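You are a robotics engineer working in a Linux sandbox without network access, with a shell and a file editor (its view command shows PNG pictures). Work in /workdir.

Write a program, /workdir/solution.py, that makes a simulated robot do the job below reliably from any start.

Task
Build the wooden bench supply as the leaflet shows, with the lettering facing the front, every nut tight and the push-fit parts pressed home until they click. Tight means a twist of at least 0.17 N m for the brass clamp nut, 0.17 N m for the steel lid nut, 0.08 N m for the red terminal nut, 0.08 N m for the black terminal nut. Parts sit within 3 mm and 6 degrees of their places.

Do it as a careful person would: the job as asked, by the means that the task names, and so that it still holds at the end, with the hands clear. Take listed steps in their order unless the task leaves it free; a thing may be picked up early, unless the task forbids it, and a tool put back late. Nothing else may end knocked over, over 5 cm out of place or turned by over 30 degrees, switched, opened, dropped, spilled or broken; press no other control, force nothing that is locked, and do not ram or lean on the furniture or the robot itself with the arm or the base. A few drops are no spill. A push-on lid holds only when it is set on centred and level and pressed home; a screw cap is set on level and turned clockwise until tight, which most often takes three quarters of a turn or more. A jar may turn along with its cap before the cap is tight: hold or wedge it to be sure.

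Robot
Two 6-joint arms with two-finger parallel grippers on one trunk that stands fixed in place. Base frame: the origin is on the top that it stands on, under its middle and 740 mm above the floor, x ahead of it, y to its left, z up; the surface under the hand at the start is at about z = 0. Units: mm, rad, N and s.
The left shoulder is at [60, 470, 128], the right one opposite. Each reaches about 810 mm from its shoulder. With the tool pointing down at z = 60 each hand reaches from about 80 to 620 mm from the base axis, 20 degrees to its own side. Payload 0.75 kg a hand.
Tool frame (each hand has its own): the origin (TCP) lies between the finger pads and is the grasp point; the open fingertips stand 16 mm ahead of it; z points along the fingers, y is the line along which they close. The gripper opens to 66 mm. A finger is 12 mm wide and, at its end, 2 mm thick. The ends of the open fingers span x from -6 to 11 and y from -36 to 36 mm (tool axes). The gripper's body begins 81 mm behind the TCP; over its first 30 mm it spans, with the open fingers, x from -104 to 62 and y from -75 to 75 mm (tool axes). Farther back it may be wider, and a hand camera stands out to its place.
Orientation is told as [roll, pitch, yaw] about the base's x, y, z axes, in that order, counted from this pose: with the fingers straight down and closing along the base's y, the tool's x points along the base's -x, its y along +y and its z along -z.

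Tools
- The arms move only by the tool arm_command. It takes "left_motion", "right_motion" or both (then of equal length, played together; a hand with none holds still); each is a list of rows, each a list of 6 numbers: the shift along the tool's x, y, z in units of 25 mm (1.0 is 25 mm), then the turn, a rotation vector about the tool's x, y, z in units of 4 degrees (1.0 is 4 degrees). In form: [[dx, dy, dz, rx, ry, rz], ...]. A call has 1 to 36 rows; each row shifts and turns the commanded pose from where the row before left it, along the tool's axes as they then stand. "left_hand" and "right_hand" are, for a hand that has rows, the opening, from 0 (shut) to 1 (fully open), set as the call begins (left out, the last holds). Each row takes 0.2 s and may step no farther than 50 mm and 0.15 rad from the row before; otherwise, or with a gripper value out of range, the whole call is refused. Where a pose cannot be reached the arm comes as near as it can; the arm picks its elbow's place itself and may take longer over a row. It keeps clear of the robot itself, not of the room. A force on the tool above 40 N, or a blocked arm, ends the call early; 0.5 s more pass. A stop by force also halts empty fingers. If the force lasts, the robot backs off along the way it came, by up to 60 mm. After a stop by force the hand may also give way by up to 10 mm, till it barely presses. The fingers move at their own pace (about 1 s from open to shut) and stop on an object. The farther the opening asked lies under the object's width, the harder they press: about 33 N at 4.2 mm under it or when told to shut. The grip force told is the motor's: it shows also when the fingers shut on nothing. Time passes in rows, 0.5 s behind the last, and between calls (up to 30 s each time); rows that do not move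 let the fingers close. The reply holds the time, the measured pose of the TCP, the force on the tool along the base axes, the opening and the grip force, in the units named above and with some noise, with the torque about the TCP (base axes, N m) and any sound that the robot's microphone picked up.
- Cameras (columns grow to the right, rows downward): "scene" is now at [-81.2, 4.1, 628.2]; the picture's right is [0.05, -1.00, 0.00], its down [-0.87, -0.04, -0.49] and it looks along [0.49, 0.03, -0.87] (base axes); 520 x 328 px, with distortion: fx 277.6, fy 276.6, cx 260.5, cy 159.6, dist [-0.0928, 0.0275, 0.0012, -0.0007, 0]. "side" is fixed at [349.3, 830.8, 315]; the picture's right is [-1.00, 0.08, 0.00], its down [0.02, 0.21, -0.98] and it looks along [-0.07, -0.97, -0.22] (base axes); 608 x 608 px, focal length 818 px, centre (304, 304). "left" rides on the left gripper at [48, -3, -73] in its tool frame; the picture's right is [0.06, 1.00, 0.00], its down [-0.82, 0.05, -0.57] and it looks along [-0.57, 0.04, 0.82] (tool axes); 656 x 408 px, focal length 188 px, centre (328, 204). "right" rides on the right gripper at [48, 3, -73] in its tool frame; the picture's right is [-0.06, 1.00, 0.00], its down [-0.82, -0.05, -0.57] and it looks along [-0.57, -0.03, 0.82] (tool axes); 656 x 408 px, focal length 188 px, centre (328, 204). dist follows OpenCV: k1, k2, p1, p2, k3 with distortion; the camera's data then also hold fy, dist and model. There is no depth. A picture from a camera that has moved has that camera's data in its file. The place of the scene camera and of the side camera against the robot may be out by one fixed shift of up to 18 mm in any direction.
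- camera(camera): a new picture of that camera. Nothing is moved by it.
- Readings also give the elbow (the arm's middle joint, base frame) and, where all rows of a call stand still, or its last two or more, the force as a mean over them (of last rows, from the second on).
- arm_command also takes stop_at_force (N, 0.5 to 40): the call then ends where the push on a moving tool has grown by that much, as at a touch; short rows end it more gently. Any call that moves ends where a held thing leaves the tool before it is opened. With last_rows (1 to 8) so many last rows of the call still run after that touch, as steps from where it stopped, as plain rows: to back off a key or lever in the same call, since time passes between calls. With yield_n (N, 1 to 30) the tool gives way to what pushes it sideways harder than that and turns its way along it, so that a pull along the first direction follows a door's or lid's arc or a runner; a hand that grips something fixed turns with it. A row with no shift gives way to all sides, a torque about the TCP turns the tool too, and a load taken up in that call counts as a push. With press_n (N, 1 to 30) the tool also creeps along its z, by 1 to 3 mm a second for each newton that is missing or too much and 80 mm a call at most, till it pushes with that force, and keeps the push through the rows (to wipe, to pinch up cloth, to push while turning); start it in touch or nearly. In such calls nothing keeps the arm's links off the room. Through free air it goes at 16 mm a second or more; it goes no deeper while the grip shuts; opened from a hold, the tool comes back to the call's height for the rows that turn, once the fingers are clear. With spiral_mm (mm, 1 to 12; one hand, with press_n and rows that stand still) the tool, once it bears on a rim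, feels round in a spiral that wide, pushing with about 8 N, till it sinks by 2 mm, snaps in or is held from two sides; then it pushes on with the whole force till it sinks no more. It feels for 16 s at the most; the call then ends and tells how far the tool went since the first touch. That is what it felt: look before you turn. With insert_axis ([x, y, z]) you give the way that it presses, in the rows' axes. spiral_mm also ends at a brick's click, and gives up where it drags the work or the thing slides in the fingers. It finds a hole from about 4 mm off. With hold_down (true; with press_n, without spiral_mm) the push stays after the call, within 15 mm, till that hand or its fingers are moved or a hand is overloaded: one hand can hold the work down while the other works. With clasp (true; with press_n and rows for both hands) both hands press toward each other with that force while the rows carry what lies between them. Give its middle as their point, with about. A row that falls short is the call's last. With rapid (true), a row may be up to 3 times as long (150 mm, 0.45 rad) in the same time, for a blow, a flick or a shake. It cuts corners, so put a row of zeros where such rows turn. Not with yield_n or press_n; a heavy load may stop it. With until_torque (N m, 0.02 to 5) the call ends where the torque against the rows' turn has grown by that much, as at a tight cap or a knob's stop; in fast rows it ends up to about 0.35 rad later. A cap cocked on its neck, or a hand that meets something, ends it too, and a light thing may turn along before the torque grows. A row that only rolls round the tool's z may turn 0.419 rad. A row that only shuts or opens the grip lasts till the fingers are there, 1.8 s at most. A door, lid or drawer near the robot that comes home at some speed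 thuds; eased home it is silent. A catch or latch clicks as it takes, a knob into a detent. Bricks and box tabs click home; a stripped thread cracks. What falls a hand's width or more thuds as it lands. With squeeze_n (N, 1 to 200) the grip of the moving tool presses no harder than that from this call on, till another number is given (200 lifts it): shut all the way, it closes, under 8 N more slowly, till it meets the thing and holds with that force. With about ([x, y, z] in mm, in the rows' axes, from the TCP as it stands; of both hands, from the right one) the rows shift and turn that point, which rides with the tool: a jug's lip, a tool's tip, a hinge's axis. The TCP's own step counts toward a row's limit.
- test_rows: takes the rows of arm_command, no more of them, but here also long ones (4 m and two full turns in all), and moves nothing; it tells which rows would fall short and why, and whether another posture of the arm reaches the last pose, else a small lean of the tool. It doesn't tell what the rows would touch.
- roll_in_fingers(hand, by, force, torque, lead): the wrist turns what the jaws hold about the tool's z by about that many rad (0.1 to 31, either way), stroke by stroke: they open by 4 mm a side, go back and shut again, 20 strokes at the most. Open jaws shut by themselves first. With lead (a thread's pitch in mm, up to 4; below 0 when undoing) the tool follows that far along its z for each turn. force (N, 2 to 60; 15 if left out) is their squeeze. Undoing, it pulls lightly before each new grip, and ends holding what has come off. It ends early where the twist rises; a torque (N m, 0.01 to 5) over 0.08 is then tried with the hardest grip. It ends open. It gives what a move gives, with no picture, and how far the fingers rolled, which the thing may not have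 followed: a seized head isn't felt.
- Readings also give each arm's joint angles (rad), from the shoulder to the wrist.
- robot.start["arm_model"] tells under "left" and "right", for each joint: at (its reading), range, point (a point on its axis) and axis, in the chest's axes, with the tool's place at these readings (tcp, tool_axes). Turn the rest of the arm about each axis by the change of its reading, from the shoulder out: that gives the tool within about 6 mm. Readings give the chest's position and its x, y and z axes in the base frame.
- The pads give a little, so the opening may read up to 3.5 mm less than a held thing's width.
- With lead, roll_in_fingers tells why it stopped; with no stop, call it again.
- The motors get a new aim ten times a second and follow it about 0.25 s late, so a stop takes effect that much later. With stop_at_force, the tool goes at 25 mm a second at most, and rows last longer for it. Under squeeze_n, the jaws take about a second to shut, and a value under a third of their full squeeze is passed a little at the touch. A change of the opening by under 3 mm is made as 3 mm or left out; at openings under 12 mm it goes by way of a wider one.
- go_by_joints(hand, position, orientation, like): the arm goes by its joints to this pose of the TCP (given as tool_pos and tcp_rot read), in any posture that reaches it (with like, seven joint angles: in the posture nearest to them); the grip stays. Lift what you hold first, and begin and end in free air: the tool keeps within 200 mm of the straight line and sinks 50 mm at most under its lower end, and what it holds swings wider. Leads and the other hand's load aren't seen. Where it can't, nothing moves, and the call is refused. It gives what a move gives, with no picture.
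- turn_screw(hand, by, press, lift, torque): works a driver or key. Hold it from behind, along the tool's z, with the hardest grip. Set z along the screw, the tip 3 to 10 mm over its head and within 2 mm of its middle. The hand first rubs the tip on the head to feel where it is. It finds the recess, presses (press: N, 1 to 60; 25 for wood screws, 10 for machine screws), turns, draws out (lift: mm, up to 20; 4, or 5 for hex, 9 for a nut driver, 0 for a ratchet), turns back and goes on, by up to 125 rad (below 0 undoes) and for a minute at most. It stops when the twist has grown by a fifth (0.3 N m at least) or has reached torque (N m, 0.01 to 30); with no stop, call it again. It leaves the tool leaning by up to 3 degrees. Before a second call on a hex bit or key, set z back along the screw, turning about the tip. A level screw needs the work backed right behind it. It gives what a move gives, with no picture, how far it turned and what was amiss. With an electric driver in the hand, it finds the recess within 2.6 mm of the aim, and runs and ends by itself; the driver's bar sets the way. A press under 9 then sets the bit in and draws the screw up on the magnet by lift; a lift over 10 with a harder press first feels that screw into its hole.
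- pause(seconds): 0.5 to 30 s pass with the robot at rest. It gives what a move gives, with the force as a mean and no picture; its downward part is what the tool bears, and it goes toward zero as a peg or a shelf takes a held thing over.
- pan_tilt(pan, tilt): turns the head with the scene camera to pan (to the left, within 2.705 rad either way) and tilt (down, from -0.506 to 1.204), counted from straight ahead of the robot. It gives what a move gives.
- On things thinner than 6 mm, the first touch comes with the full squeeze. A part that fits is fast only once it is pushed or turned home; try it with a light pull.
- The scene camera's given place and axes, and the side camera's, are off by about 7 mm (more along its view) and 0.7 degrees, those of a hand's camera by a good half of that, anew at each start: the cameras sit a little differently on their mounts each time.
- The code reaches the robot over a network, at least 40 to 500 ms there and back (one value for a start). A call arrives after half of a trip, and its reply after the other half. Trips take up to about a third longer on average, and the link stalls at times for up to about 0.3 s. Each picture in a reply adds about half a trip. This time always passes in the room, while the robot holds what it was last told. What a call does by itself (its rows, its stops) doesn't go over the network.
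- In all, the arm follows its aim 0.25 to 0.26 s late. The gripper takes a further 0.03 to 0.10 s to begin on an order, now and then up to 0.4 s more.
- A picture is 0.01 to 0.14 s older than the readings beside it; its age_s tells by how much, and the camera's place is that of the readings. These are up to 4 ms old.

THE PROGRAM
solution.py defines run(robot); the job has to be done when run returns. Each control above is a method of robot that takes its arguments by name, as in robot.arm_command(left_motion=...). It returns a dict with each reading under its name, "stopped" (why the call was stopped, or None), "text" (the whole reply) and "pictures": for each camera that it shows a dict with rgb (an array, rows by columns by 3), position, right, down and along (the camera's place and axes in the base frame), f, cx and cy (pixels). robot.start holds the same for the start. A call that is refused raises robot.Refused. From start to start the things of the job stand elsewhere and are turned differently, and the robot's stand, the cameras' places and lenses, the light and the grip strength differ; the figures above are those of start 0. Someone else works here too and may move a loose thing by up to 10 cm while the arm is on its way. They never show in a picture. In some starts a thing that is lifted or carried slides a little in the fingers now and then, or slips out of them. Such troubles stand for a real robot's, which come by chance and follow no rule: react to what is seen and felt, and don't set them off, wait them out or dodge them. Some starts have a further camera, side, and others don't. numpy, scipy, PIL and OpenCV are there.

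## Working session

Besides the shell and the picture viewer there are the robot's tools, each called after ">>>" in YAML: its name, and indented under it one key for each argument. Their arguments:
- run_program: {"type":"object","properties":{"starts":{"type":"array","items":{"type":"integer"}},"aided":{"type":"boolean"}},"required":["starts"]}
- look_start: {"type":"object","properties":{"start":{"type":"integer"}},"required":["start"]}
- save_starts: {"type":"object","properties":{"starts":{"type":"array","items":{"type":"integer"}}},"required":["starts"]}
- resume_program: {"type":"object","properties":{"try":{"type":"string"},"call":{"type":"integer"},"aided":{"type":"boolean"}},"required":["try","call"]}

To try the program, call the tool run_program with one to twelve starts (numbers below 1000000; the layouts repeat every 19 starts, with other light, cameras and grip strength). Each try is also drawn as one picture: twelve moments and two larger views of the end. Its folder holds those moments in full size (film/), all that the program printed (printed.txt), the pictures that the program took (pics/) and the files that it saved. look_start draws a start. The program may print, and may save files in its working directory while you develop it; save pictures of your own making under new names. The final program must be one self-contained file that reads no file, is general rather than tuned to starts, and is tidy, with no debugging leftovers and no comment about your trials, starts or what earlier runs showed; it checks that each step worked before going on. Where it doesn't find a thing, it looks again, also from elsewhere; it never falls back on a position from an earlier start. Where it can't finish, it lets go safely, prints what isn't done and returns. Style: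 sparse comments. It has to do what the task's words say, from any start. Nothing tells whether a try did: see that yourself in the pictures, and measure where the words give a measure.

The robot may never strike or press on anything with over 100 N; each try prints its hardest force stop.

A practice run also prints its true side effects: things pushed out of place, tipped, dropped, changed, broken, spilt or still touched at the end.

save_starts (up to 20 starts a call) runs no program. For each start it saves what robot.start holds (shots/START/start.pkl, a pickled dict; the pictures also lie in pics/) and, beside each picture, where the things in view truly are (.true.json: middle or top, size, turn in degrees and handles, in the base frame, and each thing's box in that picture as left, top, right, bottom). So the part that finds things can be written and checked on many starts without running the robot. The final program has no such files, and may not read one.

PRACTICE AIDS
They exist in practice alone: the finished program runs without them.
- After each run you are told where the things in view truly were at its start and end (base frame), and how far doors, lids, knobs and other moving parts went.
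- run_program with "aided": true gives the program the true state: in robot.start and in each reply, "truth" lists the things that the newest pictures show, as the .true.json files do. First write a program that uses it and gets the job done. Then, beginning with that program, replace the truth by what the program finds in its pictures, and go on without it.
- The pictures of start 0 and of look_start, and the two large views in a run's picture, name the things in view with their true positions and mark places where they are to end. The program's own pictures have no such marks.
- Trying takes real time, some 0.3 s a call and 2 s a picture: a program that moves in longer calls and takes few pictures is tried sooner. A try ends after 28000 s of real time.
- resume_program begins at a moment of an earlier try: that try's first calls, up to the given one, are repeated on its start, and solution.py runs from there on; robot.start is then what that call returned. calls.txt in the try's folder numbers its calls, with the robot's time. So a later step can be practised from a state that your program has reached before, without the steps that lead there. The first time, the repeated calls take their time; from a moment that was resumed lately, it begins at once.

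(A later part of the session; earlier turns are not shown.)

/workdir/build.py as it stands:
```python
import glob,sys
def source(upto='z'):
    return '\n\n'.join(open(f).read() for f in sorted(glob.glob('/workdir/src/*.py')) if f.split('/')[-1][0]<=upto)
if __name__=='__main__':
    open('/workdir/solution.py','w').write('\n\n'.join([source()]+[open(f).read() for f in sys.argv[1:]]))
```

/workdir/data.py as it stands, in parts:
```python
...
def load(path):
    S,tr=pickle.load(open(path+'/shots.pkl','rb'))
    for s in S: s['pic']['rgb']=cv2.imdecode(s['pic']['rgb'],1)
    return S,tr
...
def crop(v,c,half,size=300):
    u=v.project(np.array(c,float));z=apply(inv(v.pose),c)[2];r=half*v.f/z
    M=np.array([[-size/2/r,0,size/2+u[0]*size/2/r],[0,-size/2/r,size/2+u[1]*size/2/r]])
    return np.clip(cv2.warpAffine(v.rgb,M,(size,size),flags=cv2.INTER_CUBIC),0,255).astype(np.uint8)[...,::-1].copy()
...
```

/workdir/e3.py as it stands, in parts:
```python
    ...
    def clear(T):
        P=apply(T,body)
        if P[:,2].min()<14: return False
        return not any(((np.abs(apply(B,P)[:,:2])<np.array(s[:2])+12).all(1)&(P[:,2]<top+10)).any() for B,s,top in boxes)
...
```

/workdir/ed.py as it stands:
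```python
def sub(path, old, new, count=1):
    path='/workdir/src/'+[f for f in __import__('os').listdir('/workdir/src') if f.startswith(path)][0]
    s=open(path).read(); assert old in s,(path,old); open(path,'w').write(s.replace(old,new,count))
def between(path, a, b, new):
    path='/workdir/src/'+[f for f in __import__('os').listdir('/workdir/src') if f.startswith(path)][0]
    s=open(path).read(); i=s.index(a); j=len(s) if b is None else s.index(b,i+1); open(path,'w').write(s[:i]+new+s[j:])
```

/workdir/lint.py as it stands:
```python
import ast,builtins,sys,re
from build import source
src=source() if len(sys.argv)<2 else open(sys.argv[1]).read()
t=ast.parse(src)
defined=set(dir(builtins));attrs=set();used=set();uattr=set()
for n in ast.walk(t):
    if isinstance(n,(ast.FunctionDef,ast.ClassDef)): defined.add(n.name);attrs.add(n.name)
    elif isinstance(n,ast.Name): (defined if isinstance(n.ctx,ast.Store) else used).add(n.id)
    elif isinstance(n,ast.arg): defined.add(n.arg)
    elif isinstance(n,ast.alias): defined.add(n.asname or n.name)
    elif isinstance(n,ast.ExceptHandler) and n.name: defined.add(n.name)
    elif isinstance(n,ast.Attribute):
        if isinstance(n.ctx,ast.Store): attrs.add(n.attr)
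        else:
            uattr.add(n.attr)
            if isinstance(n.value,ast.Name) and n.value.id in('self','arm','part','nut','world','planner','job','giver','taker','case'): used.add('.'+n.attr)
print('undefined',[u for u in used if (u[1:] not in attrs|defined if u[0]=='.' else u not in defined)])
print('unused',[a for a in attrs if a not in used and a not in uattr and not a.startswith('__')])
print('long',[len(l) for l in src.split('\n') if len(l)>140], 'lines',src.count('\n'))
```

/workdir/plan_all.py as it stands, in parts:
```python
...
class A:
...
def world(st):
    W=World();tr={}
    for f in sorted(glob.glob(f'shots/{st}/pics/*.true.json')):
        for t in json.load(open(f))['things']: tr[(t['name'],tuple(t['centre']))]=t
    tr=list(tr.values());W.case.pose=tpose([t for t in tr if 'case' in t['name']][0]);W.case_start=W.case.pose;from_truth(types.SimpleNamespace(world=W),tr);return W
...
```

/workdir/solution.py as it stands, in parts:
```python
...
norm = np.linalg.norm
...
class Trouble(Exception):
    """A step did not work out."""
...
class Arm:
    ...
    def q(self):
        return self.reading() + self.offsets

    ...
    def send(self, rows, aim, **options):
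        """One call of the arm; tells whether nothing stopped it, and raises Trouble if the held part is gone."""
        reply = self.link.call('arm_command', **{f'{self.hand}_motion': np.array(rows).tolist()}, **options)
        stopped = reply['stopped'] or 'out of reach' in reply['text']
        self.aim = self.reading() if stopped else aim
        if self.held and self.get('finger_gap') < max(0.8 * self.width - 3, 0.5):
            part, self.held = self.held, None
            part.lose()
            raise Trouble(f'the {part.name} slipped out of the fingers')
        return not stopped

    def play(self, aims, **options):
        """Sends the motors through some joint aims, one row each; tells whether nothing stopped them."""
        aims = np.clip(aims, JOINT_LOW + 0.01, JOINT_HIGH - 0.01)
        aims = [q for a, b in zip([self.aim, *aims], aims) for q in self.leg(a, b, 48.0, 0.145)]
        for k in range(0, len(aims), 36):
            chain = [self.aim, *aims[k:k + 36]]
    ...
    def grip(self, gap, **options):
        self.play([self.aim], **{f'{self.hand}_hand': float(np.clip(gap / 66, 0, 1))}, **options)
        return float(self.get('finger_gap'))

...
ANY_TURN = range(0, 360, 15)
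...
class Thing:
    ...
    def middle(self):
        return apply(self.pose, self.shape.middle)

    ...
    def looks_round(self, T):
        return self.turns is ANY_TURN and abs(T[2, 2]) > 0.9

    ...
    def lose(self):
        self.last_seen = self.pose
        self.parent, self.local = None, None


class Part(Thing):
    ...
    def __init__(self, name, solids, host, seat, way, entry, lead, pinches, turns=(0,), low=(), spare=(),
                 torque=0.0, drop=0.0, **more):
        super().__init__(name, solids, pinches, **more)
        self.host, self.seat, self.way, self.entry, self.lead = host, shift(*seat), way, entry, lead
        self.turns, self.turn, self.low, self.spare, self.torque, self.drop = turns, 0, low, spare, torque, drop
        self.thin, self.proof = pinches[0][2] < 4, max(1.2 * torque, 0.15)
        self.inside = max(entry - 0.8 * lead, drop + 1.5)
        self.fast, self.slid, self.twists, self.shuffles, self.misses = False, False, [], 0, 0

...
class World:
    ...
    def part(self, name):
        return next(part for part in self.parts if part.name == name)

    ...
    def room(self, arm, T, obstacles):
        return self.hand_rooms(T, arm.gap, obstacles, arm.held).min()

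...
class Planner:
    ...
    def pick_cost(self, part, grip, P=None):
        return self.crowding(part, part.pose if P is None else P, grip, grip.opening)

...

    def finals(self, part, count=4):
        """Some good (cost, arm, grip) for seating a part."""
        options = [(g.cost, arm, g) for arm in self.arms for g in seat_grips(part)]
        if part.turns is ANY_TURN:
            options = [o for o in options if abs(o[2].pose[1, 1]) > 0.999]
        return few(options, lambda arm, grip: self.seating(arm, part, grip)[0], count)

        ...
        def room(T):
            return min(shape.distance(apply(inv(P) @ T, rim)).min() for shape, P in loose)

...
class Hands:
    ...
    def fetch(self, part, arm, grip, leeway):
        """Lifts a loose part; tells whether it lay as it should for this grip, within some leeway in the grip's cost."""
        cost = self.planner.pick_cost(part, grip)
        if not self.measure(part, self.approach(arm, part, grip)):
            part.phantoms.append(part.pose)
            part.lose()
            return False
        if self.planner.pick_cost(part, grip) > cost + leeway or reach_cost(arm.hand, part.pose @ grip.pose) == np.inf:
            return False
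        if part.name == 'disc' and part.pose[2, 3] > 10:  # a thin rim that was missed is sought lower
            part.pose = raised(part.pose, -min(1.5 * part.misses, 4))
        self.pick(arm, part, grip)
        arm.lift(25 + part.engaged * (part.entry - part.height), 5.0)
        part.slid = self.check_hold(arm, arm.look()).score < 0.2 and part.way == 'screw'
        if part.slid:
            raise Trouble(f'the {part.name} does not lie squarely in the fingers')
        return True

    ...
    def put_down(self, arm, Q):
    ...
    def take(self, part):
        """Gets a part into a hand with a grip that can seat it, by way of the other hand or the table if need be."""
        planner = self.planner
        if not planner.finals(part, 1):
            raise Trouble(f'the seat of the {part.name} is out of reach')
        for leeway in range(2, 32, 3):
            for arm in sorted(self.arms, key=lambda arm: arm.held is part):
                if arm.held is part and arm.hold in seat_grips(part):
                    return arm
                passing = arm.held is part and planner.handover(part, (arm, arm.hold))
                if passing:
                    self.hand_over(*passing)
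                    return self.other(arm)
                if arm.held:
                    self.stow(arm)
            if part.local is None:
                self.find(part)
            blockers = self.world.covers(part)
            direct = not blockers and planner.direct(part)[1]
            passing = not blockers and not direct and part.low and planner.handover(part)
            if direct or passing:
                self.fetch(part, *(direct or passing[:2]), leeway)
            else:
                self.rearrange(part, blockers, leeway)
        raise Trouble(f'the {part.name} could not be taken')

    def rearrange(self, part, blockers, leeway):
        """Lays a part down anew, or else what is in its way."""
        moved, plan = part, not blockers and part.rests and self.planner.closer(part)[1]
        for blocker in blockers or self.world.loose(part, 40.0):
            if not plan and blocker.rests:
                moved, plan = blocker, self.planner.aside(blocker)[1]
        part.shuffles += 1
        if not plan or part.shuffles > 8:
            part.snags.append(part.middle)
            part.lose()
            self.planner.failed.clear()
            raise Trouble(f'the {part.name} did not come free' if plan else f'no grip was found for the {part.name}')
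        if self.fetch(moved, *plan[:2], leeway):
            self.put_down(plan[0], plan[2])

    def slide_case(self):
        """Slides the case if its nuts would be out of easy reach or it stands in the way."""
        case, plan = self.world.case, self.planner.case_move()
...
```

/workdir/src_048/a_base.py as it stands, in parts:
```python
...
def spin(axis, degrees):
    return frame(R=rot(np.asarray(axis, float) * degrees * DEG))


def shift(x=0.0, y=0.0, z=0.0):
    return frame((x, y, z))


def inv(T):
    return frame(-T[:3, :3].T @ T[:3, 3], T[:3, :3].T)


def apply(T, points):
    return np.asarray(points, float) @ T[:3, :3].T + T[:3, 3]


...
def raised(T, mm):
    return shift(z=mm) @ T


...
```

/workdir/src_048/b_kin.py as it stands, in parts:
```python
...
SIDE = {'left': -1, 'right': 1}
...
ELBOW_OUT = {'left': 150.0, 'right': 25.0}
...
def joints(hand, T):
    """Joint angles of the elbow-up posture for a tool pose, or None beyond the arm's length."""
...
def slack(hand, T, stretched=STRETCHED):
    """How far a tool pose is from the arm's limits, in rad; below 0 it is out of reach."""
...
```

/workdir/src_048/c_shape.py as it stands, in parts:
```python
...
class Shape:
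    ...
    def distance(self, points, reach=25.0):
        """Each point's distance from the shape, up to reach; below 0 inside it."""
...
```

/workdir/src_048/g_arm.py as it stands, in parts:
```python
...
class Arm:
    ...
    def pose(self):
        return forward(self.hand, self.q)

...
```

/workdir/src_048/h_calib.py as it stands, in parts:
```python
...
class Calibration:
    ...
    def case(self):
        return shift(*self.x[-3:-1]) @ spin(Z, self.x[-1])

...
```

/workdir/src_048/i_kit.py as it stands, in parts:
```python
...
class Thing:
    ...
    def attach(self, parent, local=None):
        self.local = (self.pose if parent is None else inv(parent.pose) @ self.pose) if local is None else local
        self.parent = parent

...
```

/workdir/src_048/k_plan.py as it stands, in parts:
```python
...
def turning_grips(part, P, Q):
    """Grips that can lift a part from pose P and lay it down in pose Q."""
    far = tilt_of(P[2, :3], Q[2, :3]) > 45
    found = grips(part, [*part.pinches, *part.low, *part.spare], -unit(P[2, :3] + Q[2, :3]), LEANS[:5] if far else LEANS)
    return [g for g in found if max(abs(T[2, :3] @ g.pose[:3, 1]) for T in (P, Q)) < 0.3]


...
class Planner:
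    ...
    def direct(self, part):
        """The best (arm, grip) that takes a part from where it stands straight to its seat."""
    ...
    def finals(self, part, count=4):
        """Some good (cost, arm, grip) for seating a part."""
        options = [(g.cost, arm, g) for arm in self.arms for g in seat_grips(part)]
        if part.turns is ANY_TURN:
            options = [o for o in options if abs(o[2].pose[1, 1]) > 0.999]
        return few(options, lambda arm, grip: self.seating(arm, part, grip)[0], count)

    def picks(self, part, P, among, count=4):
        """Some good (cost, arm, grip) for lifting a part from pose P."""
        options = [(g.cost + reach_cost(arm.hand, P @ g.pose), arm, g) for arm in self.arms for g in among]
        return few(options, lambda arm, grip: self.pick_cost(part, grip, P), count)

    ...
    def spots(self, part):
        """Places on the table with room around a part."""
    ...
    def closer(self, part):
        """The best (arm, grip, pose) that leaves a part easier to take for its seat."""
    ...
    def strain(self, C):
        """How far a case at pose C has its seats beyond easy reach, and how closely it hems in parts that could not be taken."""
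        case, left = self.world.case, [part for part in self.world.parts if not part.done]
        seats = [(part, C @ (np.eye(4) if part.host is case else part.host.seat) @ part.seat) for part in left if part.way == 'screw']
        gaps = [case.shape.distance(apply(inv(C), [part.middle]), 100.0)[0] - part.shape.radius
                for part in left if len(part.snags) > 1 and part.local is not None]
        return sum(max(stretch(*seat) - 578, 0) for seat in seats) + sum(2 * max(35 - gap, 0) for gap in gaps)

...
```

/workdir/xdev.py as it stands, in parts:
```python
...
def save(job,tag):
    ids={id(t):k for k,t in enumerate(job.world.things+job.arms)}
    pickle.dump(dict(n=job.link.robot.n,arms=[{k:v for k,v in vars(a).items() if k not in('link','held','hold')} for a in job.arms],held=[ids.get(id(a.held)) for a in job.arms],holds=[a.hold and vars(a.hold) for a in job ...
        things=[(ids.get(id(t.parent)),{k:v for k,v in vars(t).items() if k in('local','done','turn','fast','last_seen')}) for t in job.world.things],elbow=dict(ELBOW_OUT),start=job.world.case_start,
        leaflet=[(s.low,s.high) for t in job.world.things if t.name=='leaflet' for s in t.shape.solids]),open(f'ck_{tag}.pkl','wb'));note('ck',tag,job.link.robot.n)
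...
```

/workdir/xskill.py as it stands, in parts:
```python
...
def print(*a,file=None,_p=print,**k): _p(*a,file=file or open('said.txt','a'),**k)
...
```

```bash
cd /workdir && cat > t224.py <<'E'
import sys
from plan_all import *
def put(p,x,y,yaw,rest=None): p.attach(None,shift(x,y)@spin(Z,yaw)@(p.rests[0] if rest is None else rest))
if sys.argv[1]=='a':
    W=world(15);ELBOW_OUT['right']=25;P=Planner(W,[A(h) for h in SIDE])
    W.case.pose=shift(311,51,W.case.pose[2,3])@spin(Z,-95);W.case_start=W.case.pose
    for p in W.parts[:9]: p.attach(p.host,p.seat);p.done=True
    for p in W.parts[9:11]:
        print(p.pose[:3,3].round(),'direct',P.direct(p)[0],'finals',[(round(c,1),a.hand) for c,a,g in P.finals(p)],'closer',P.closer(p)[0],'picks',[(round(c,1),a.hand) for c,a,g in P.picks(p,p.pose,turning_grips(p,p.pose,p.rests[0]))],'strain',P.strain(W.case.pose),'gap',W.case.shape.distance(apply(inv(W.case.pose),[p.middle]),100.0)[0]-p.shape.radius, 'spots',len(P.spots(p)),flush=True)
else:
    W=world(0);P=Planner(W,[A(h) for h in SIDE])
    for p in W.parts[:2]: p.attach(p.host,p.seat);p.done=True
    p=W.parts[2]
    for yaw in (-81,9,99,189):
        put(p,88,216,yaw,p.rests[1]);c,b=P.closer(p)
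        if b:
            T=p.pose@b[1].pose;print(yaw,p.pose[:3,2].round(2),round(c,1),b[0].hand,T[:3,3].round(),T[:3,2].round(2),[round(slack(b[0].hand,raised(T,r)),2) for r in (0,10,20,25,30,35,40,50)],joints(b[0].hand,T).round(2),flush=True)
        else: print(yaw,'none')
E
(timeout 50 python3 t224.py a > a.txt 2>&1 & timeout 50 python3 t224.py b > b.txt 2>&1; wait); cat a.txt b.txt; sed -n 1,40p src/b_kin.py | grep -n "JOINT_\|FOLDED"
```

```text
[452. 107.   0.] direct 0.21549695308003294 finals [(np.float64(0.1), 'left'), (np.float64(0.1), 'left')] closer 0.5203966911743978 picks [(np.float64(1.2), 'left'), (np.float64(0.1), 'left'), (np.float64(0.2), 'left'), (np.float64(4.5), 'left')] strain 11.746778738390276 gap 37.461290482742555 spots 24
[ 442. -104.    0.] direct 0.08526438886343812 finals [(np.float64(1.4), 'left'), (np.float64(1.4), 'left'), (np.float64(0.0), 'right'), (np.float64(0.0), 'right')] closer 0.2363270650590294 picks [(np.float64(0.1), 'right'), (np.float64(0.1), 'right'), (np.float64(0.1), 'right'), (np.float64(0.1), 'right'), (np.float64(6.1), 'left')] strain 11.746778738390276 gap 54.87133554995265 spots 24
-81 [-1.  -0.2  0. ] 2.3 left [ 79. 215.  22.] [ 0.7  0.1 -0.7] [np.float64(0.42), np.float64(0.42), np.float64(0.43), np.float64(0.43), np.float64(0.43), np.float64(0.44), np.float64(0.44), np.float64(0.45)] [ 2.   0.2  2.3 -0.7  1.2  2.6]
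9 [ 0.2 -1.   0. ] 1.7 right [ 89. 207.  22.] [-0.1  0.7 -0.7] [np.float64(0.17), np.float64(0.17), np.float64(0.17), np.float64(0.17), np.float64(0.17), np.float64(0.17), np.float64(0.17), np.float64(0.17)] [ 1.5  0.8  1.1  0.4  0.4 -0.6]
99 [1.  0.2 0. ] 2.3 left [ 97. 217.  22.] [-0.7 -0.1 -0.7] [np.float64(0.37), np.float64(0.37), np.float64(0.38), np.float64(0.38), np.float64(0.39), np.float64(0.39), np.float64(0.4), np.float64(0.41)] [ 0.9  0.2  2.3  0.7  1.2 -2.6]
189 [-0.2  1.   0. ] 0.8 left [ 88. 216.  24.] [ 0.  0. -1.] [np.float64(0.29), np.float64(0.31), np.float64(0.32), np.float64(0.33), np.float64(0.34), np.float64(0.35), np.float64(0.35), np.float64(0.37)] [ 1.5 -0.1  2.4 -0.   0.8  0.1]
5:JOINT_LOW = np.array([-3.05, -1.81, 0.035, -3.05, -1.83, -3.05])
6:JOINT_HIGH = np.array([3.05, 1.22, 3.10, 3.05, 2.199, 3.05])
7:OVERSTRETCHED, STRETCHED, FOLDED = 0.43, 0.6, 2.7
```

```bash
cd /workdir && grep -n "def nut_solids" -A8 src/e_models.py; grep -n "def polish" -A28 src/j_zfind.py; grep -n "def judge" -A25 src/j_zfind.py;  grep -n "    def find(" -A45 src/j_zfind.py; python3 - <<'E'
import json,glob,re,numpy as np
from PIL import Image
fs=sorted(glob.glob('runs/048_start224/pics/*t.json'),key=lambda f:int(re.findall(r'(\d+)_[lr]',f.split('/')[-1])[0]))[-50:]
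print(' '.join('%s%s'%(f.split('/')[-1][:5],np.round(json.load(open(f))['position']).astype(int).tolist()) for f in fs))
ims=[Image.open(f'runs/048_start228/pics/{k}_left.png').crop((228,130,428,330)).resize((400,400)) for k in (309,319,385)]
W=Image.new('RGB',(1312,808))
for i,m in enumerate(ims): W.paste(m,(400*i,0))
for i,f in enumerate(fs[-2:]): W.paste(Image.open(f.replace('json','png')),(656*i,400))
W.save('v/a.png')
E
```

```text
123:def nut_solids(r, foot, height, colour):
124-    return [rod(0, 0, 0.55 * r, 0, foot, colour, weight=0), rod(0, 0, r, foot, height, colour), decal(circle(0, 0, 2.65, 12), height, HOLE)]
125-
126-
127-def knob_solids():
128-    return [rod(0, 0, 10.85, 0, 17, WHITE), decal(circle(0, 0, 3, 12), 0, HOLE).moved(UPSIDE_DOWN)]
129-
130-
131-def transformer_solids():
58:    def polish(self, thing, score, T):
59-        """Looks for a better fit close to a rough one."""
60-        rack = self.world.rack
61-        if thing.thin and rack.local is not None and norm(gap6(rack.pose @ thing.racked, T)[:3]) < 25:
62-            slots = [shift(*S[:2, 3], thing.racked[2, 3]) @ spin(Z, heading(S[:3, 0])) for S in (rack.pose @ thing.racked, T)]
63-            return prefer(best(self.judge(thing, S @ shift(x), 4.0, 1.0, 0.3) for S in slots for x in (0, 5, -5)), (score, T), 0.6)
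64-        if not thing.rests or tilt_of(thing.nearest_rest(T)[2, :3], T[2, :3]) > 40:
65-            return best([(score, T), *(self.judge(thing, shift(*d) @ T) for d in 3 * np.array([X, -X, Y, -Y]))])
66-        if not thing.looks_round(T):
67-            turns = (12, -12, 90, -90) if thing.shape.radius < 35 else (4, -4)
68-            score, T = best([(score, T), self.settle(thing, thing.nearest_rest(T), turns)])
69-            score, T = prefer((score, T), self.settle(thing, thing.nearest_rest(T), (180,)), 0.95)
70-        if thing.name == 'capacitor' and abs(T[2, 2]) < 0.5:
71-            score, T = prefer((score, T), best(self.settle(thing, T @ spin(Z, a)) for a in (40, -40, 80, -80)), 0.85)
72-        score, T = best([(score, T), self.settle(thing, thing.nearest_rest(T), (0,), 3 * np.array([X, -X, Y, -Y]))])
73-        return prefer(self.judge(thing, thing.nearest_rest(T), 3.0, 0.2), (score, T), 0.9)
74-
75-    def candidates(self, thing, rests, floor=0):
76-        """Some (score, pose) at which a thing may lie."""
77-        found = []
78-        if thing.racked is not None and self.world.rack.local is not None:
79-            offsets = (0, 6, -6, 12, -12, 18, -18) if thing.thin and thing.last_seen is not None else (0,)
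80-            score, T = best(self.judge(thing, self.world.rack.pose @ thing.racked @ shift(y=y)) for y in offsets)
81-            found.append((1.3 * score, T))
82-        for rest in rests:
83-            yaws = (0,) if thing.looks_round(rest) else range(0, 360, 6 if thing.shape.radius > 45 else 15)
84-            level = floor + min(round(apply(rest, thing.shape.middle)[2] / 6) * 6, 12)
85-            spots = self.mosaic(level).search(thing.shape, rest, yaws, 9 if len(yaws) == 1 else 4)
86-            fits = [self.settle(thing, T, (0, 180)[:len(yaws)]) for score, T in spots if score > 0.3 * spots[0][0]]
33:    def judge(self, thing, guess, mm=6.0, tilt=3.0, high=2.0):
34-        """Fits a thing near a guessed pose; returns a score and the pose."""
35-        middle = apply(guess, thing.shape.middle)
36-        views = nearest_views(self.views, middle, 0.7 * thing.shape.radius, 4)
37-        if not views:
38-            return 0.0, guess
39-        others = self.world.near(middle, thing.shape.radius + 60, thing)
40-        prior = belief((mm, mm, high), (tilt, tilt, 0.1 if thing.looks_round(guess) else 10))
41-        span = int(np.clip(1.1 * mm * views[0].f / norm(views[0].pose[:3, 3] - middle), 6, 10))
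42-        fit = Fit(thing.shape, views, guess, prior, others, (span, span // 2, 2), spacing=max(1.5, thing.shape.radius / 30))
43-        inside, around = colour_match(views, thing.shape, fit.pose, others)
44-        score, top = (fit.score + inside) / 2 * around, apply(fit.pose, thing.shape.middle) + 8 * Z
45-        if thing.name in ('lid nut', 'knob') and thing.looks_round(fit.pose) and top[2] < 50:
46-            bored = thing.name == 'lid nut' or fit.pose[2, 2] < 0
47-            score *= 1 if shows_bore(views, top) == bored else 0.4
48-        if thing.name == 'capacitor' and ends_swapped(views, fit.pose):
49-            score *= 0.7
50-        return score, fit.pose
51-
52-    def settle(self, thing, T, turns=(0,), steps=(0 * Z,)):
53-        """The best fit among poses like T that are turned and shifted, lying on the table or on what is there."""
54-        middle = apply(T, thing.shape.middle)
55-        guesses = [shift(*middle + step) @ spin(Z, turn) @ shift(*-middle) @ T for turn in turns for step in steps]
56-        return best(self.judge(thing, raised(guess, z)) for guess in guesses for z in {0.0, self.world.support(thing, guess)})
57-
58-    def polish(self, thing, score, T):
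110:    def find(self, part):
111-        """Finds a part that may lie in any way, on the table or on the work."""
112-        self.mask(self.world.rack)
113-        found = self.candidates(part, part.rests)
114-        if part.last_seen is not None:
115-            found += [self.judge(part, part.last_seen)]
116-            found += [self.judge(part, raised(part.seated, z)) for z in np.arange(0, part.entry + 1, 4)]
117-        if max((score for score, _ in found), default=0) < 1.5 * FOUND:
118-            found += [(0.9 * score, T) for score, T in self.candidates(part, part.falls)]
119-            self.mosaics, self.masked = {}, self.views
120-            found += self.candidates(part, part.rests, 76 if self.world.part('lid').done else 18)
121-        self.assign([(score * self.credit(part, T), part, T) for score, T in found])
122-
123-    def credit(self, part, T):
124-        """How far a find may be trusted: not where another loose part lies, and less where finds have led nowhere."""
125-        middle = apply(T, part.shape.middle)
126-        if any(norm(middle - p.middle) < 10 for p in self.world.alike(part)) or any(
127-                p.shape.distance(apply(inv(p.pose), [middle]))[0] < 1 for p in self.world.parts
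128-                if p is not part and p.local is not None and p.parent is None):
129-            return 0.0
130-        wrong = sum(norm(middle - apply(P, part.shape.middle)) < 10 and abs(P[2, :3] @ T[2, :3]) > 0.85 for P in part.phantoms)
131-        return 0.6 ** wrong * 0.8 ** sum(norm(middle - point) < 15 for point in part.snags)
886_l[97, 223, 227] 888_l[200, 397, 231] 890_l[216, 198, 225] 892_l[488, 380, 225] 894_l[491, 260, 228] 896_l[462, 143, 226] 901_r[85, -50, 222] 903_r[238, -48, 229] 905_r[373, -45, 227] 907_r[372, -206, 232] 909_r[372, -366, 230] 911_r[232, -368, 231] 913_r[228, -205, 227] 915_r[89, -208, 228] 917_r[208, -365, 237] 919_r[205, -191, 224] 921_r[492, -364, 228] 923_r[493, -244, 228] 925_r[463, -124, 227] 931_r[315, -27, 231] 933_r[322, -171, 234] 935_r[430, -167, 229] 937_r[418, -35, 220] 939_r[382, -96, 231] 943_l[93, 64, 220] 946_l[244, 63, 222] 948_l[375, 63, 226] 950_l[372, 227, 229] 952_l[368, 385, 227] 954_l[232, 384, 230] 956_l[229, 224, 227] 958_l[99, 226, 227] 960_l[200, 394, 229] 962_l[217, 197, 227] 964_l[491, 382, 222] 966_l[485, 263, 228] 968_l[462, 143, 227] 972_r[85, -50, 223] 974_r[236, -49, 227] 976_r[370, -45, 226] 978_r[372, -207, 231] 980_r[373, -365, 230] 982_r[232, -365, 230] 984_r[228, -207, 225] 986_r[84, -210, 232] 988_r[210, -368, 236] 990_r[204, -189, 224] 992_r[494, -368, 223] 994_r[494, -244, 229] 996_r[461, -124, 226]
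```

View /workdir/v/a.png

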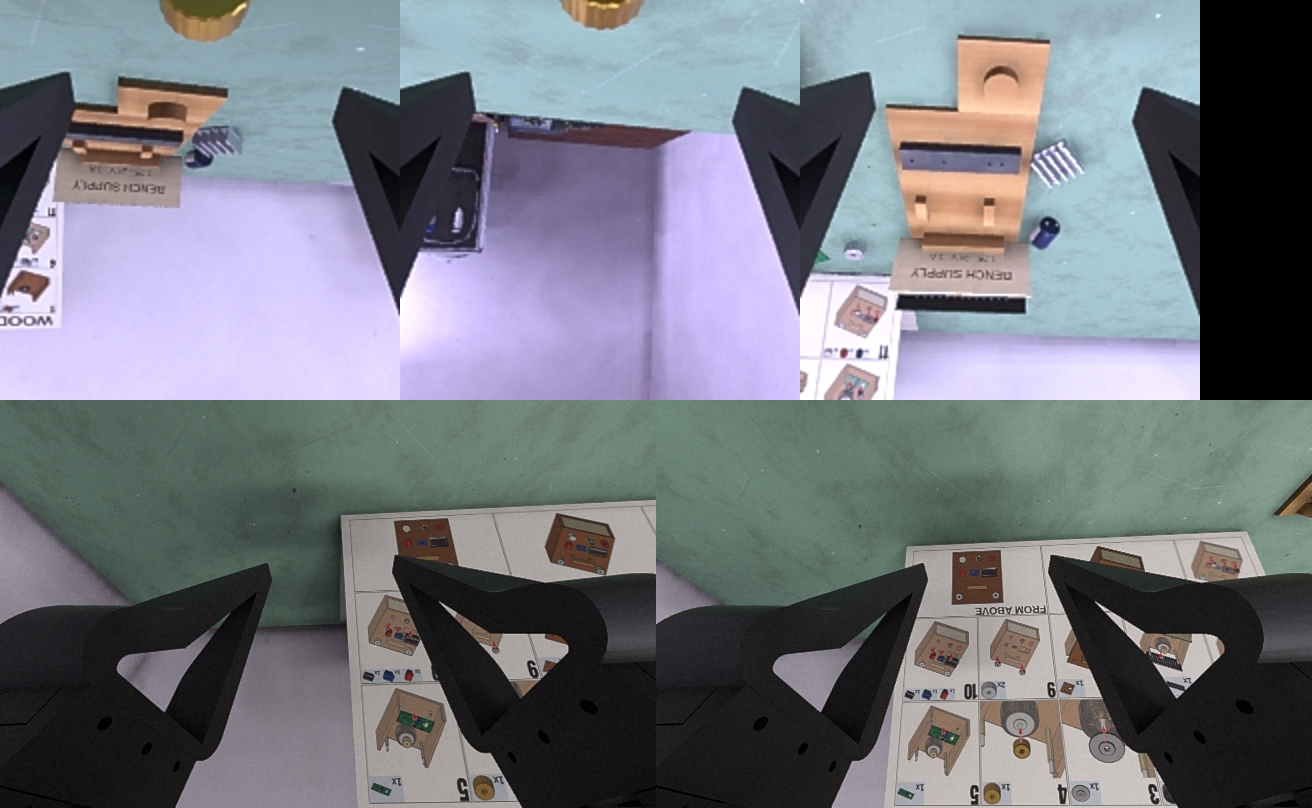

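```bash
cd /workdir && cat > t224b.py <<'E'
from plan_all import *
W=world(15);ELBOW_OUT['right']=25;P=Planner(W,[A(h) for h in SIDE])
W.case.pose=shift(311,51,W.case.pose[2,3])@spin(Z,-95);W.case_start=W.case.pose
for p in W.parts[:9]: p.attach(p.host,p.seat);p.done=True
a,b=W.parts[9:11];a.local,b.local=b.local,a.local
p=a
print(p.pose[:3,3].round(),'direct',P.direct(p)[0],'closer',P.closer(p)[0],[s[1][:2,3].astype(int).tolist() for s in P.spots(p)],flush=True)
E
timeout 40 python3 t224b.py; grep -n "def assign" -A30 src/j_zfind.py;grep -n "def find_all" -A30 src/j_zfind.py; grep -n "def alike" -A5 src/j_world.py;  grep -n "^ELBOW_OUT" src/*.py; grep -n "def prefer" -A5 src/*.py; python3 - <<'E'
import json,glob,re,numpy as np
fs=sorted(glob.glob('/workdir/runs/048_start224/pics/*t.json'),key=lambda f:int(re.findall(r'(\d+)_[lr]',f.split('/')[-1])[0]))[-150:-50]
print(' '.join('%s%s'%(f.split('/')[-1][:5],np.round(json.load(open(f))['position'][:2]).astype(int).tolist()) for f in fs).replace(', ',','))
E
```

```text
[ 442. -104.    0.] direct inf closer 0.8157802210208155 [[270, -80], [130, -100], [190, -100], [130, 120], [230, -140], [90, -140], [150, -160], [90, 160], [170, 160], [410, -160], [130, 200], [90, -200], [190, -200], [390, -220], [190, 220], [150, -240], [90, 240], [390, -280], [330, -80], [390, -100], [350, -320], [190, 280], [410, -340], [370, 380]]
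90:    def assign(self, options):
91-        """Gives each thing the best of its (score, thing, pose) that no likelier one claims."""
92-        taken = []
93-        for score, thing, T in sorted(options, key=lambda o: -o[0]):
94-            middle = apply(T, thing.shape.middle)
95-            if score > 0.6 * FOUND and thing not in taken and all(norm((middle - t.middle)[:2]) > 16 for t in taken):
96-                score, T = self.polish(thing, score, T)
97-                if score > FOUND:
98-                    thing.attach(None, raised(T, max(-apply(T, thing.shape.corners)[:, 2].min(), 0)))
99-                    taken.append(thing)
100-
101-    def find_all(self):
102-        """Finds whatever is still missing in the way it usually lies, the large things first."""
103-        world = self.world
104-        for things in ([world.rack], *([p for p in world.parts if p.shape.radius > r] for r in (100, 50, 28, 0))):
105-            things = [t for t in things if t.local is None]
106-            if things:
107-                self.mask(world.rack)
108-                self.assign([(score, t, T) for t in things for score, T in self.candidates(t, t.rests[:1])])
109-
110-    def find(self, part):
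111-        """Finds a part that may lie in any way, on the table or on the work."""
112-        self.mask(self.world.rack)
113-        found = self.candidates(part, part.rests)
114-        if part.last_seen is not None:
115-            found += [self.judge(part, part.last_seen)]
116-            found += [self.judge(part, raised(part.seated, z)) for z in np.arange(0, part.entry + 1, 4)]
117-        if max((score for score, _ in found), default=0) < 1.5 * FOUND:
118-            found += [(0.9 * score, T) for score, T in self.candidates(part, part.falls)]
119-            self.mosaics, self.masked = {}, self.views
120-            found += self.candidates(part, part.rests, 76 if self.world.part('lid').done else 18)
101:    def find_all(self):
102-        """Finds whatever is still missing in the way it usually lies, the large things first."""
103-        world = self.world
104-        for things in ([world.rack], *([p for p in world.parts if p.shape.radius > r] for r in (100, 50, 28, 0))):
105-            things = [t for t in things if t.local is None]
106-            if things:
107-                self.mask(world.rack)
108-                self.assign([(score, t, T) for t in things for score, T in self.candidates(t, t.rests[:1])])
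109-
110-    def find(self, part):
111-        """Finds a part that may lie in any way, on the table or on the work."""
112-        self.mask(self.world.rack)
113-        found = self.candidates(part, part.rests)
114-        if part.last_seen is not None:
115-            found += [self.judge(part, part.last_seen)]
116-            found += [self.judge(part, raised(part.seated, z)) for z in np.arange(0, part.entry + 1, 4)]
117-        if max((score for score, _ in found), default=0) < 1.5 * FOUND:
118-            found += [(0.9 * score, T) for score, T in self.candidates(part, part.falls)]
119-            self.mosaics, self.masked = {}, self.views
120-            found += self.candidates(part, part.rests, 76 if self.world.part('lid').done else 18)
121-        self.assign([(score * self.credit(part, T), part, T) for score, T in found])
122-
123-    def credit(self, part, T):
124-        """How far a find may be trusted: not where another loose part lies, and less where finds have led nowhere."""
125-        middle = apply(T, part.shape.middle)
126-        if any(norm(middle - p.middle) < 10 for p in self.world.alike(part)) or any(
127-                p.shape.distance(apply(inv(p.pose), [middle]))[0] < 1 for p in self.world.parts
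128-                if p is not part and p.local is not None and p.parent is None):
129-            return 0.0
130-        wrong = sum(norm(middle - apply(P, part.shape.middle)) < 10 and abs(P[2, :3] @ T[2, :3]) > 0.85 for P in part.phantoms)
131-        return 0.6 ** wrong * 0.8 ** sum(norm(middle - point) < 15 for point in part.snags)
53:    def alike(self, part):
54-        """The other parts of about its size whose places are known."""
55-        return [p for p in self.parts if p is not part and p.local is not None and abs(p.shape.radius - part.shape.radius) < 4]
56-
57-    @staticmethod
58-    def rise(thing, T, shape, P):
src/b_kin.py:8:ELBOW_OUT = {'left': 150.0, 'right': 25.0}
src/j_zfind.py:10:def prefer(likely, other, share):
src/j_zfind.py-11-    """The likelier of two (score, pose), unless it scores less than a share of the other."""
src/j_zfind.py-12-    return likely if likely[0] > share * other[0] else other
src/j_zfind.py-13-
src/j_zfind.py-14-
src/j_zfind.py-15-class Finder:
463_l[152,181] 465_l[167,94] 468_r[163,-144] 470_r[156,-121] 477_r[158,-103] 479_r[262,-4] 481_r[170,52] 484_r[235,41] 491_r[231,39] 493_r[232,38] 500_r[228,42] 511_l[353,368] 513_l[392,408] 521_l[395,408] 523_l[165,92] 526_r[158,-114] 529_r[169,-90] 538_r[176,-76] 540_r[239,-28] 542_r[237,-23] 544_r[255,28] 558_r[250,28] 571_r[256,32] 583_r[264,30] 590_r[260,30] 599_l[501,266] 601_l[545,307] 609_l[544,305] 611_l[342,50] 613_l[398,92] 617_r[146,66] 625_l[395,88] 626_r[147,65] 636_l[395,88] 637_r[148,65] 645_l[389,89] 647_l[345,48] 659_l[548,266] 661_l[497,302] 671_l[499,305] 673_l[278,59] 675_l[242,106] 679_r[393,-122] 689_l[238,106] 690_r[393,-122] 701_l[239,105] 702_r[393,-121] 710_l[234,103] 712_l[191,67] 728_r[451,-244] 730_r[496,-286] 740_r[495,-284] 742_r[220,-1] 744_r[235,-44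] 747_r[333,-14] 759_r[331,-12] 766_r[331,-14] 768_r[259,20] 774_r[320,-30] 776_r[319,-167] 778_r[429,-172] 780_r[421,-34] 782_r[380,-95] 788_r[317,-24] 790_r[318,-167] 793_r[431,-173] 795_r[422,-33] 797_r[381,-98] 803_r[314,-26] 805_r[320,-170] 807_r[430,-170] 809_r[420,-34] 811_r[380,-99] 817_r[315,-24] 819_r[320,-170] 821_r[432,-168] 823_r[419,-35] 825_r[378,-97] 831_r[317,-28] 833_r[323,-168] 835_r[432,-170] 837_r[415,-33] 839_r[383,-98] 845_r[316,-26] 848_r[320,-170] 850_r[431,-168] 852_r[420,-33] 854_r[380,-97] 860_r[318,-28] 862_r[319,-168] 864_r[432,-170] 866_r[420,-34] 868_r[383,-99] 872_l[95,61] 874_l[242,67] 876_l[374,62] 878_l[371,226] 880_l[370,383] 882_l[231,387] 884_l[233,226]
```

```bash
cd /workdir && python3 - <<'E'
from ed import *
sub('i_',"self.fast, self.slid, self.twists, self.shuffles, self.misses = False, False, [], 0, 0",
"self.fast, self.slid, self.twists = False, False, []\n        self.shuffles, self.misses, self.swaps = 0, 0, 0")
sub('l_',"""        cost = self.planner.pick_cost(part, grip)
        if not self.measure(""","""        cost, axis = self.planner.pick_cost(part, grip), part.pose[:3, 2]
        if not self.measure(""")
sub('l_',"""            part.lose()
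            return False
        if self.planner.pick_cost""","""            part.lose()
            return False
        if part.turns is ANY_TURN and axis @ part.pose[:3, 2] < -0.5:  # seen along its axis, either end may pass for the top
            part.swaps += 1
            if part.swaps == 1:
                return False
            pivot = shift(*apply(part.pose, grip.point))
            part.pose = pivot @ spin(Z, 180) @ inv(pivot) @ part.pose
        if self.planner.pick_cost""")
sub('l_',"""            self.planner.failed.clear()
            raise Trouble(f'the {part.name} did not come free'""","""            self.planner.failed.clear()
            part.shuffles = 0
            raise Trouble(f'the {part.name} did not come free'""")
sub('l_',"""            self.put_down(plan[0], plan[2])
""","""            self.put_down(plan[0], plan[2])
            if moved is part and part.swaps > 1 and part.looks_round(part.pose):
                part.lose()
""")
sub('l_',"""is out of reach')
        for leeway""","""is out of reach')
        planner.pair_up(part)
        for leeway""")
sub('k_',"""    def finals(self, part, count=4):""",'''    def pair_up(self, part):
        """Of two loose parts of one kind, gives each seat the one that is easier to bring there."""
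        twins = [p for p in self.world.parts if p.name == part.name and p.local is not None and p.parent is None]
        if len(twins) == 2:
            def cost(poses):
                twins[0].pose, twins[1].pose = poses
                return sum(min(self.direct(twin)[0], 30) for twin in twins)
            twins[0].pose, twins[1].pose = min(itertools.permutations([twin.pose for twin in twins]), key=cost)

    def finals(self, part, count=4):''')
sub('k_',"""        \"\"\"Places on the table with room around a part.\"\"\"""","""        \"\"\"Places on the table with room around a part; after snags, also tight ones between the arms.\"\"\"""")
sub('k_',"""        found = []
        for k in np.argsort(-room + 0.03 * np.abs(grid[:, 1])):
            if room[k] > 14 and len(found) < 24 and all(norm(grid[k] - p) > 45 for _, p in found):""",
"""        found, need = [], min(len(part.snags), 3)
        for k in np.argsort(-room + (0.03 + 0.06 * need) * np.abs(grid[:, 1])):
            if room[k] > 14 - 2 * need and len(found) < 24 + 6 * need and all(norm(grid[k] - p) > 45 - 7 * need for _, p in found):""")
E
cat > t224c.py <<'E'
from plan_all import *
W=world(15);ELBOW_OUT['right']=25;P=Planner(W,[A(h) for h in SIDE])
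W.case.pose=shift(311,51,W.case.pose[2,3])@spin(Z,-95);W.case_start=W.case.pose
for p in W.parts[:9]: p.attach(p.host,p.seat);p.done=True
a,b=W.parts[9:11];a.local,b.local=b.local,a.local
a.snags=[X,X,X];print(len(P.spots(a)),P.closer(a)[0]);a.snags=[]
for k in range(2):
    t=time.time();P.pair_up(a);print(a.pose[:3,3].round(),b.pose[:3,3].round(),P.direct(a)[0],P.direct(b)[0],time.time()-t)
P.pair_up(W.parts[12]);P.pair_up(W.parts[0])
class Stub(Hands):
    def __init__(s): s.planner,s.world=P,W
    def approach(s,*a): return []
    def measure(s,p,v):
        M=shift(*p.middle);p.pose=M@spin(Z,180)@inv(M)@p.pose;return True
    def pick(s,arm,p,g): print('pick',p.pose[:3,2].round(2),p.middle.round());raise Trouble('x')
a.attach(None,shift(200,250)@a.rests[1]);h=Stub()
for k in range(2):
    c,pl=P.closer(a);print(a.pose[:3,2].round(2),a.middle.round())
    try: print(h.fetch(a,*pl[:2],5))
    except Trouble: pass
E
rm -f resume.txt; python3 build.py; python3 lint.py; timeout 60 python3 t224c.py; cp solution.py v/sol_049.py
```

```text
undefined []
unused ['run']
long [] lines 2598
42 0.8157802210208155
[452. 107.   0.] [ 442. -104.    0.] 0.21549695308003294 0.08526438886343812 1.0110368728637695
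[452. 107.   0.] [ 442. -104.    0.] 0.21549695308003294 0.08526438886343812 0.9904804229736328
[ 0. -1.  0.] [200. 250.  11.]
False
[0. 1. 0.] [200. 250.  11.]
pick [0. 1. 0.] [200. 245.  11.]
```

>>> run_program:
  starts: [235,243]

```text
start 235: the program ran to its end; ended at 2517 s after 1428 calls; force stops 0; side effects: none; picture: runs/049_start235/film.png
truly, at the start (base frame, mm): plywood supply case middle [301.0, -66.0, 46.0], turned -89.0 degrees; ring transformer middle [153.0, 69.0, 15.0], turned -88.0 degrees; steel clamp disc middle [245.0, 185.0, 18.0], turned -87.0 degrees; green regulator board middle [130.0, 174.0, 8.0], turned -130.0 degrees; cream front panel middle [456.0, 170.0, 36.0], turned -87.0 degrees; black back panel middle [501.0, 173.0, 36.0], turned -87.0 degrees; plywood supply lid middle [396.0, -333.0, 17.0], turned -88.0 degrees; brass clamp nut middle [238.0, 64.0, 8.0], turned 22.0 degrees; blue smoothing capacitor middle [191.0, 267.0, 11.0], turned -45.0 degrees; finned heat sink middle [259.0, 234.0, 9.0], turned 3.0 degrees; steel lid nut middle [384.0, 40.0, 8.0], turned 89.0 degrees; steel lid nut middle [375.0, -204.0, 8.0], turned -78.0 degrees; black panel voltmeter middle [227.0, -265.0, 12.0], turned 16.0 degrees; red rocker switch middle [305.0, -218.0, 8.0], turned -47.0 degrees; blue charging outlet middle [115.0, -353.0, 8.0], turned 114.0 degrees; white voltage knob middle [54.0, -68.0, 9.0], turned -142.0 degrees
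truly, at the end (base frame, mm): plywood supply case middle [303.0, -61.0, 46.0], turned -90.0 degrees; ring transformer middle [345.0, -61.0, 28.0], turned -101.0 degrees; steel clamp disc middle [345.0, -61.0, 45.0], turned -92.0 degrees; green regulator board middle [267.0, -61.0, 28.0], turned -90.0 degrees; cream front panel middle [224.0, -61.0, 42.0], turned -90.0 degrees; black back panel middle [382.0, -61.0, 42.0], turned -90.0 degrees; plywood supply lid middle [304.0, -62.0, 89.0], turned -89.0 degrees; brass clamp nut middle [345.0, -61.0, 55.0], turned 145.0 degrees; blue smoothing capacitor middle [267.0, -39.0, 35.0], turned -89.0 degrees; finned heat sink middle [268.0, -85.0, 35.0], turned -91.0 degrees; steel lid nut middle [365.0, -7.0, 86.0], turned -93.0 degrees; steel lid nut middle [366.0, -115.0, 86.0], turned 45.0 degrees; black panel voltmeter middle [291.0, -26.0, 76.0], turned -90.0 degrees; red rocker switch middle [292.0, -106.0, 78.0], turned -89.0 degrees; blue charging outlet middle [292.0, -70.0, 77.0], turned -90.0 degrees; white voltage knob middle [246.0, -106.0, 89.0], turned -37.0 degrees
The bench supply is built.

start 243: the program ran to its end; ended at 2317 s after 1346 calls; force stops 0; side effects: none; picture: runs/049_start243/film.png
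truly, at the start (base frame, mm): plywood supply case middle [312.0, 49.0, 46.0], turned -96.0 degrees; ring transformer middle [168.0, 66.0, 15.0], turned -78.0 degrees; steel clamp disc middle [289.0, 277.0, 18.0], turned -87.0 degrees; green regulator board middle [292.0, 349.0, 8.0], turned -21.0 degrees; cream front panel middle [500.0, 259.0, 36.0], turned -87.0 degrees; black back panel middle [545.0, 261.0, 36.0], turned -87.0 degrees; plywood supply lid middle [473.0, -217.0, 17.0], turned -92.0 degrees; brass clamp nut middle [348.0, 161.0, 8.0], turned -90.0 degrees; blue smoothing capacitor middle [386.0, 356.0, 11.0], turned 0.0 degrees; finned heat sink middle [184.0, 216.0, 9.0], turned 138.0 degrees; steel lid nut middle [452.0, 107.0, 8.0], turned 39.0 degrees; steel lid nut middle [442.0, -104.0, 8.0], turned 21.0 degrees; black panel voltmeter middle [232.0, -336.0, 12.0], turned 21.0 degrees; red rocker switch middle [299.0, -223.0, 8.0], turned -180.0 degrees; blue charging outlet middle [173.0, -14.0, 8.0], turned 120.0 degrees; white voltage knob middle [332.0, -146.0, 9.0], turned 87.0 degrees
truly, at the end (base frame, mm): plywood supply case middle [311.0, 53.0, 46.0], turned -97.0 degrees; ring transformer middle [352.0, 48.0, 28.0], turned -71.0 degrees; steel clamp disc middle [352.0, 48.0, 45.0], turned -112.0 degrees; green regulator board middle [275.0, 57.0, 28.0], turned -97.0 degrees; cream front panel middle [232.0, 63.0, 42.0], turned -97.0 degrees; black back panel middle [389.0, 43.0, 42.0], turned 83.0 degrees; plywood supply lid middle [311.0, 53.0, 89.0], turned -97.0 degrees; brass clamp nut middle [352.0, 48.0, 55.0], turned 82.0 degrees; blue smoothing capacitor middle [277.0, 79.0, 35.0], turned -97.0 degrees; finned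 heat sink middle [272.0, 33.0, 35.0], turned -97.0 degrees; steel lid nut middle [379.0, 99.0, 86.0], turned -90.0 degrees; steel lid nut middle [366.0, -8.0, 86.0], turned 168.0 degrees; black panel voltmeter middle [304.0, 90.0, 76.0], turned -97.0 degrees; red rocker switch middle [294.0, 10.0, 78.0], turned -97.0 degrees; blue charging outlet middle [298.0, 46.0, 77.0], turned 83.0 degrees; white voltage knob middle [248.0, 16.0, 89.0], turned 109.0 degrees
The bench supply is built.
```

```bash
cd /workdir && cmp solution.py v/sol_049.py && cmp solution.py runs/049_start243/solution.py && echo "same as last run"; python3 lint.py; grep -n "open(\|pickle\|truth" solution.py; ls runs/049_start243 runs/049_start243/film
python3 - <<'E'
import numpy as np
# end positions as told by the runs: case, then transformer, disc, board, front, back, lid, brass, capacitor, sink, lid nuts, voltmeter, switch, outlet, knob
names='transformer disc board front back lid brass cap sink nutA nutB volt switch outlet knob'.split()
seat=[(0,42,28),(0,42,45),(0,-36,28),(0,-79,42),(0,79,42),(0,0,89),(0,42,55),(-22,-36,35),(24,-36,35),(-54,62,86),(54,62,86),(-35.65,-12,76),(43.85,-12,78),(8,-12,77),(44,-58,89)]
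R={225:((293,-8,-87),[(334,-6,28),(335,-5,45),(257,-10,28),(214,-13,42),(372,-4,42),(292,-8,89),(335,-6,55),(256,12,35),None,(352,49,86),(358,-59,86),(278,27,76),(283,-53,78),(281,-17,77),(237,-56,89)]),
226:((316,5,-74),[(356,17,28),(356,16,45),(282,-5,28),(240,-17,42),(392,26,42),(316,5,89),(356,16,55),(276,16,35),(288,-28,35),(361,74,86),(391,-30,86),(295,36,76),(317,-41,78),(307,-7,77),(273,-54,89)]),
230:((321,-46,-77),[(361,-37,28),(362,-37,45),(287,-55,28),(244,-64,42),(398,-28,42),(321,-47,89),(362,-37,55),(282,-33,35),(292,-78,35),(369,21,86),(394,-85,86),(301,-15,76),(319,-93,78),(311,-57,77),(275,-103,89)]),
231:((322,26,-89),[(363,27,28),(364,26,45),(287,26,28),(243,25,42),(401,27,42),(322,25,89),(364,27,55),(286,48,35),(287,2,35),(383,81,86),(385,-27,86),(309,61,76),(310,-19,78),(310,17,77),(264,-20,89)]),
232:((315,-68,-91),[(358,-69,28),(358,-69,45),(280,-67,28),(236,-67,42),(394,-69,42),(316,-68,89),(357,-69,55),(280,-45,35),(280,-91,35),(378,-15,86),(377,-123,86),(304,-32,76),(303,-112,78),(303,-76,77),(257,-111,89)]),
233:((267,-29,-92),[(309,-30,28),(309,-30,45),(232,-28,28),(188,-27,42),(346,-31,42),(267,-28,89),(309,-30,55),(232,-6,35),(231,-52,35),(331,24,86),(328,-84,86),(256,8,76),(254,-72,78),(254,-36,77),(208,-71,89)]),
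234:((338,-87,-103),[(379,-96,28),(380,-96,45),(303,-79,28),(261,-69,42),(415,-105,42),(337,-88,89),(379,-97,55),(308,-57,35),(298,-102,35),(411,-49,86),(386,-154,86),(334,-50,76),(316,-128,78),(324,-93,77),(271,-118,89)]),
235:((303,-61,-90),[(345,-61,28),(345,-61,45),(267,-61,28),(224,-61,42),(382,-61,42),(304,-62,89),(345,-61,55),(267,-39,35),(268,-85,35),(365,-7,86),(366,-115,86),(291,-26,76),(292,-106,78),(292,-70,77),(246,-106,89)]),
243:((311,53,-97),[(352,48,28),(352,48,45),(275,57,28),(232,63,42),(389,43,42),(311,53,89),(352,48,55),(277,79,35),(272,33,35),(379,99,86),(366,-8,86),(304,90,76),(294,10,78),(298,46,77),(248,16,89)])}
for s,((x,y,a),P) in R.items():
    c,n=np.cos(np.radians(a)),np.sin(np.radians(a))
    e=[(np.linalg.norm(np.array(p)-(x+c*q[0]-n*q[1],y+n*q[0]+c*q[1],q[2])),k) for p,q,k in zip(P,seat,names) if p]
    print(s,'worst %.1f mm (%s)'%max(e))
from PIL import Image,ImageDraw
import glob
W=Image.new('RGB',(1800,1350))
for i,s in enumerate(R):
    m=Image.open(glob.glob(f'runs/04[89]_start{s}/film.png')[0]).convert('RGB')
    if i==0: print(m.size)
    fs=sorted(glob.glob(f'runs/04[89]_start{s}/film/*'))
    m=Image.open(fs[-1]).convert('RGB');m.thumbnail((600,450));ImageDraw.Draw(m).text((5,5),str(s),fill='yellow');W.paste(m,(600*(i%3),450*(i//3)))
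W.save('v/ends.png')
E
```

```text
same as last run
undefined []
unused ['run']
long [] lines 2598
runs/049_start243:
calls.txt
film
film.png
pics
printed.txt
solution.py

runs/049_start243/film:
00_0s.png
01_46s.png
02_113s.png
03_218s.png
04_339s.png
05_525s.png
06_807s.png
07_996s.png
08_1226s.png
09_1512s.png
10_1962s.png
11_2317s.png
225 worst 1.2 mm (volt)
226 worst 1.1 mm (outlet)
230 worst 1.6 mm (switch)
231 worst 1.3 mm (knob)
232 worst 1.5 mm (sink)
233 worst 1.5 mm (nutB)
234 worst 1.4 mm (lid)
235 worst 1.5 mm (switch)
243 worst 1.0 mm (cap)
(1280, 1000)
```

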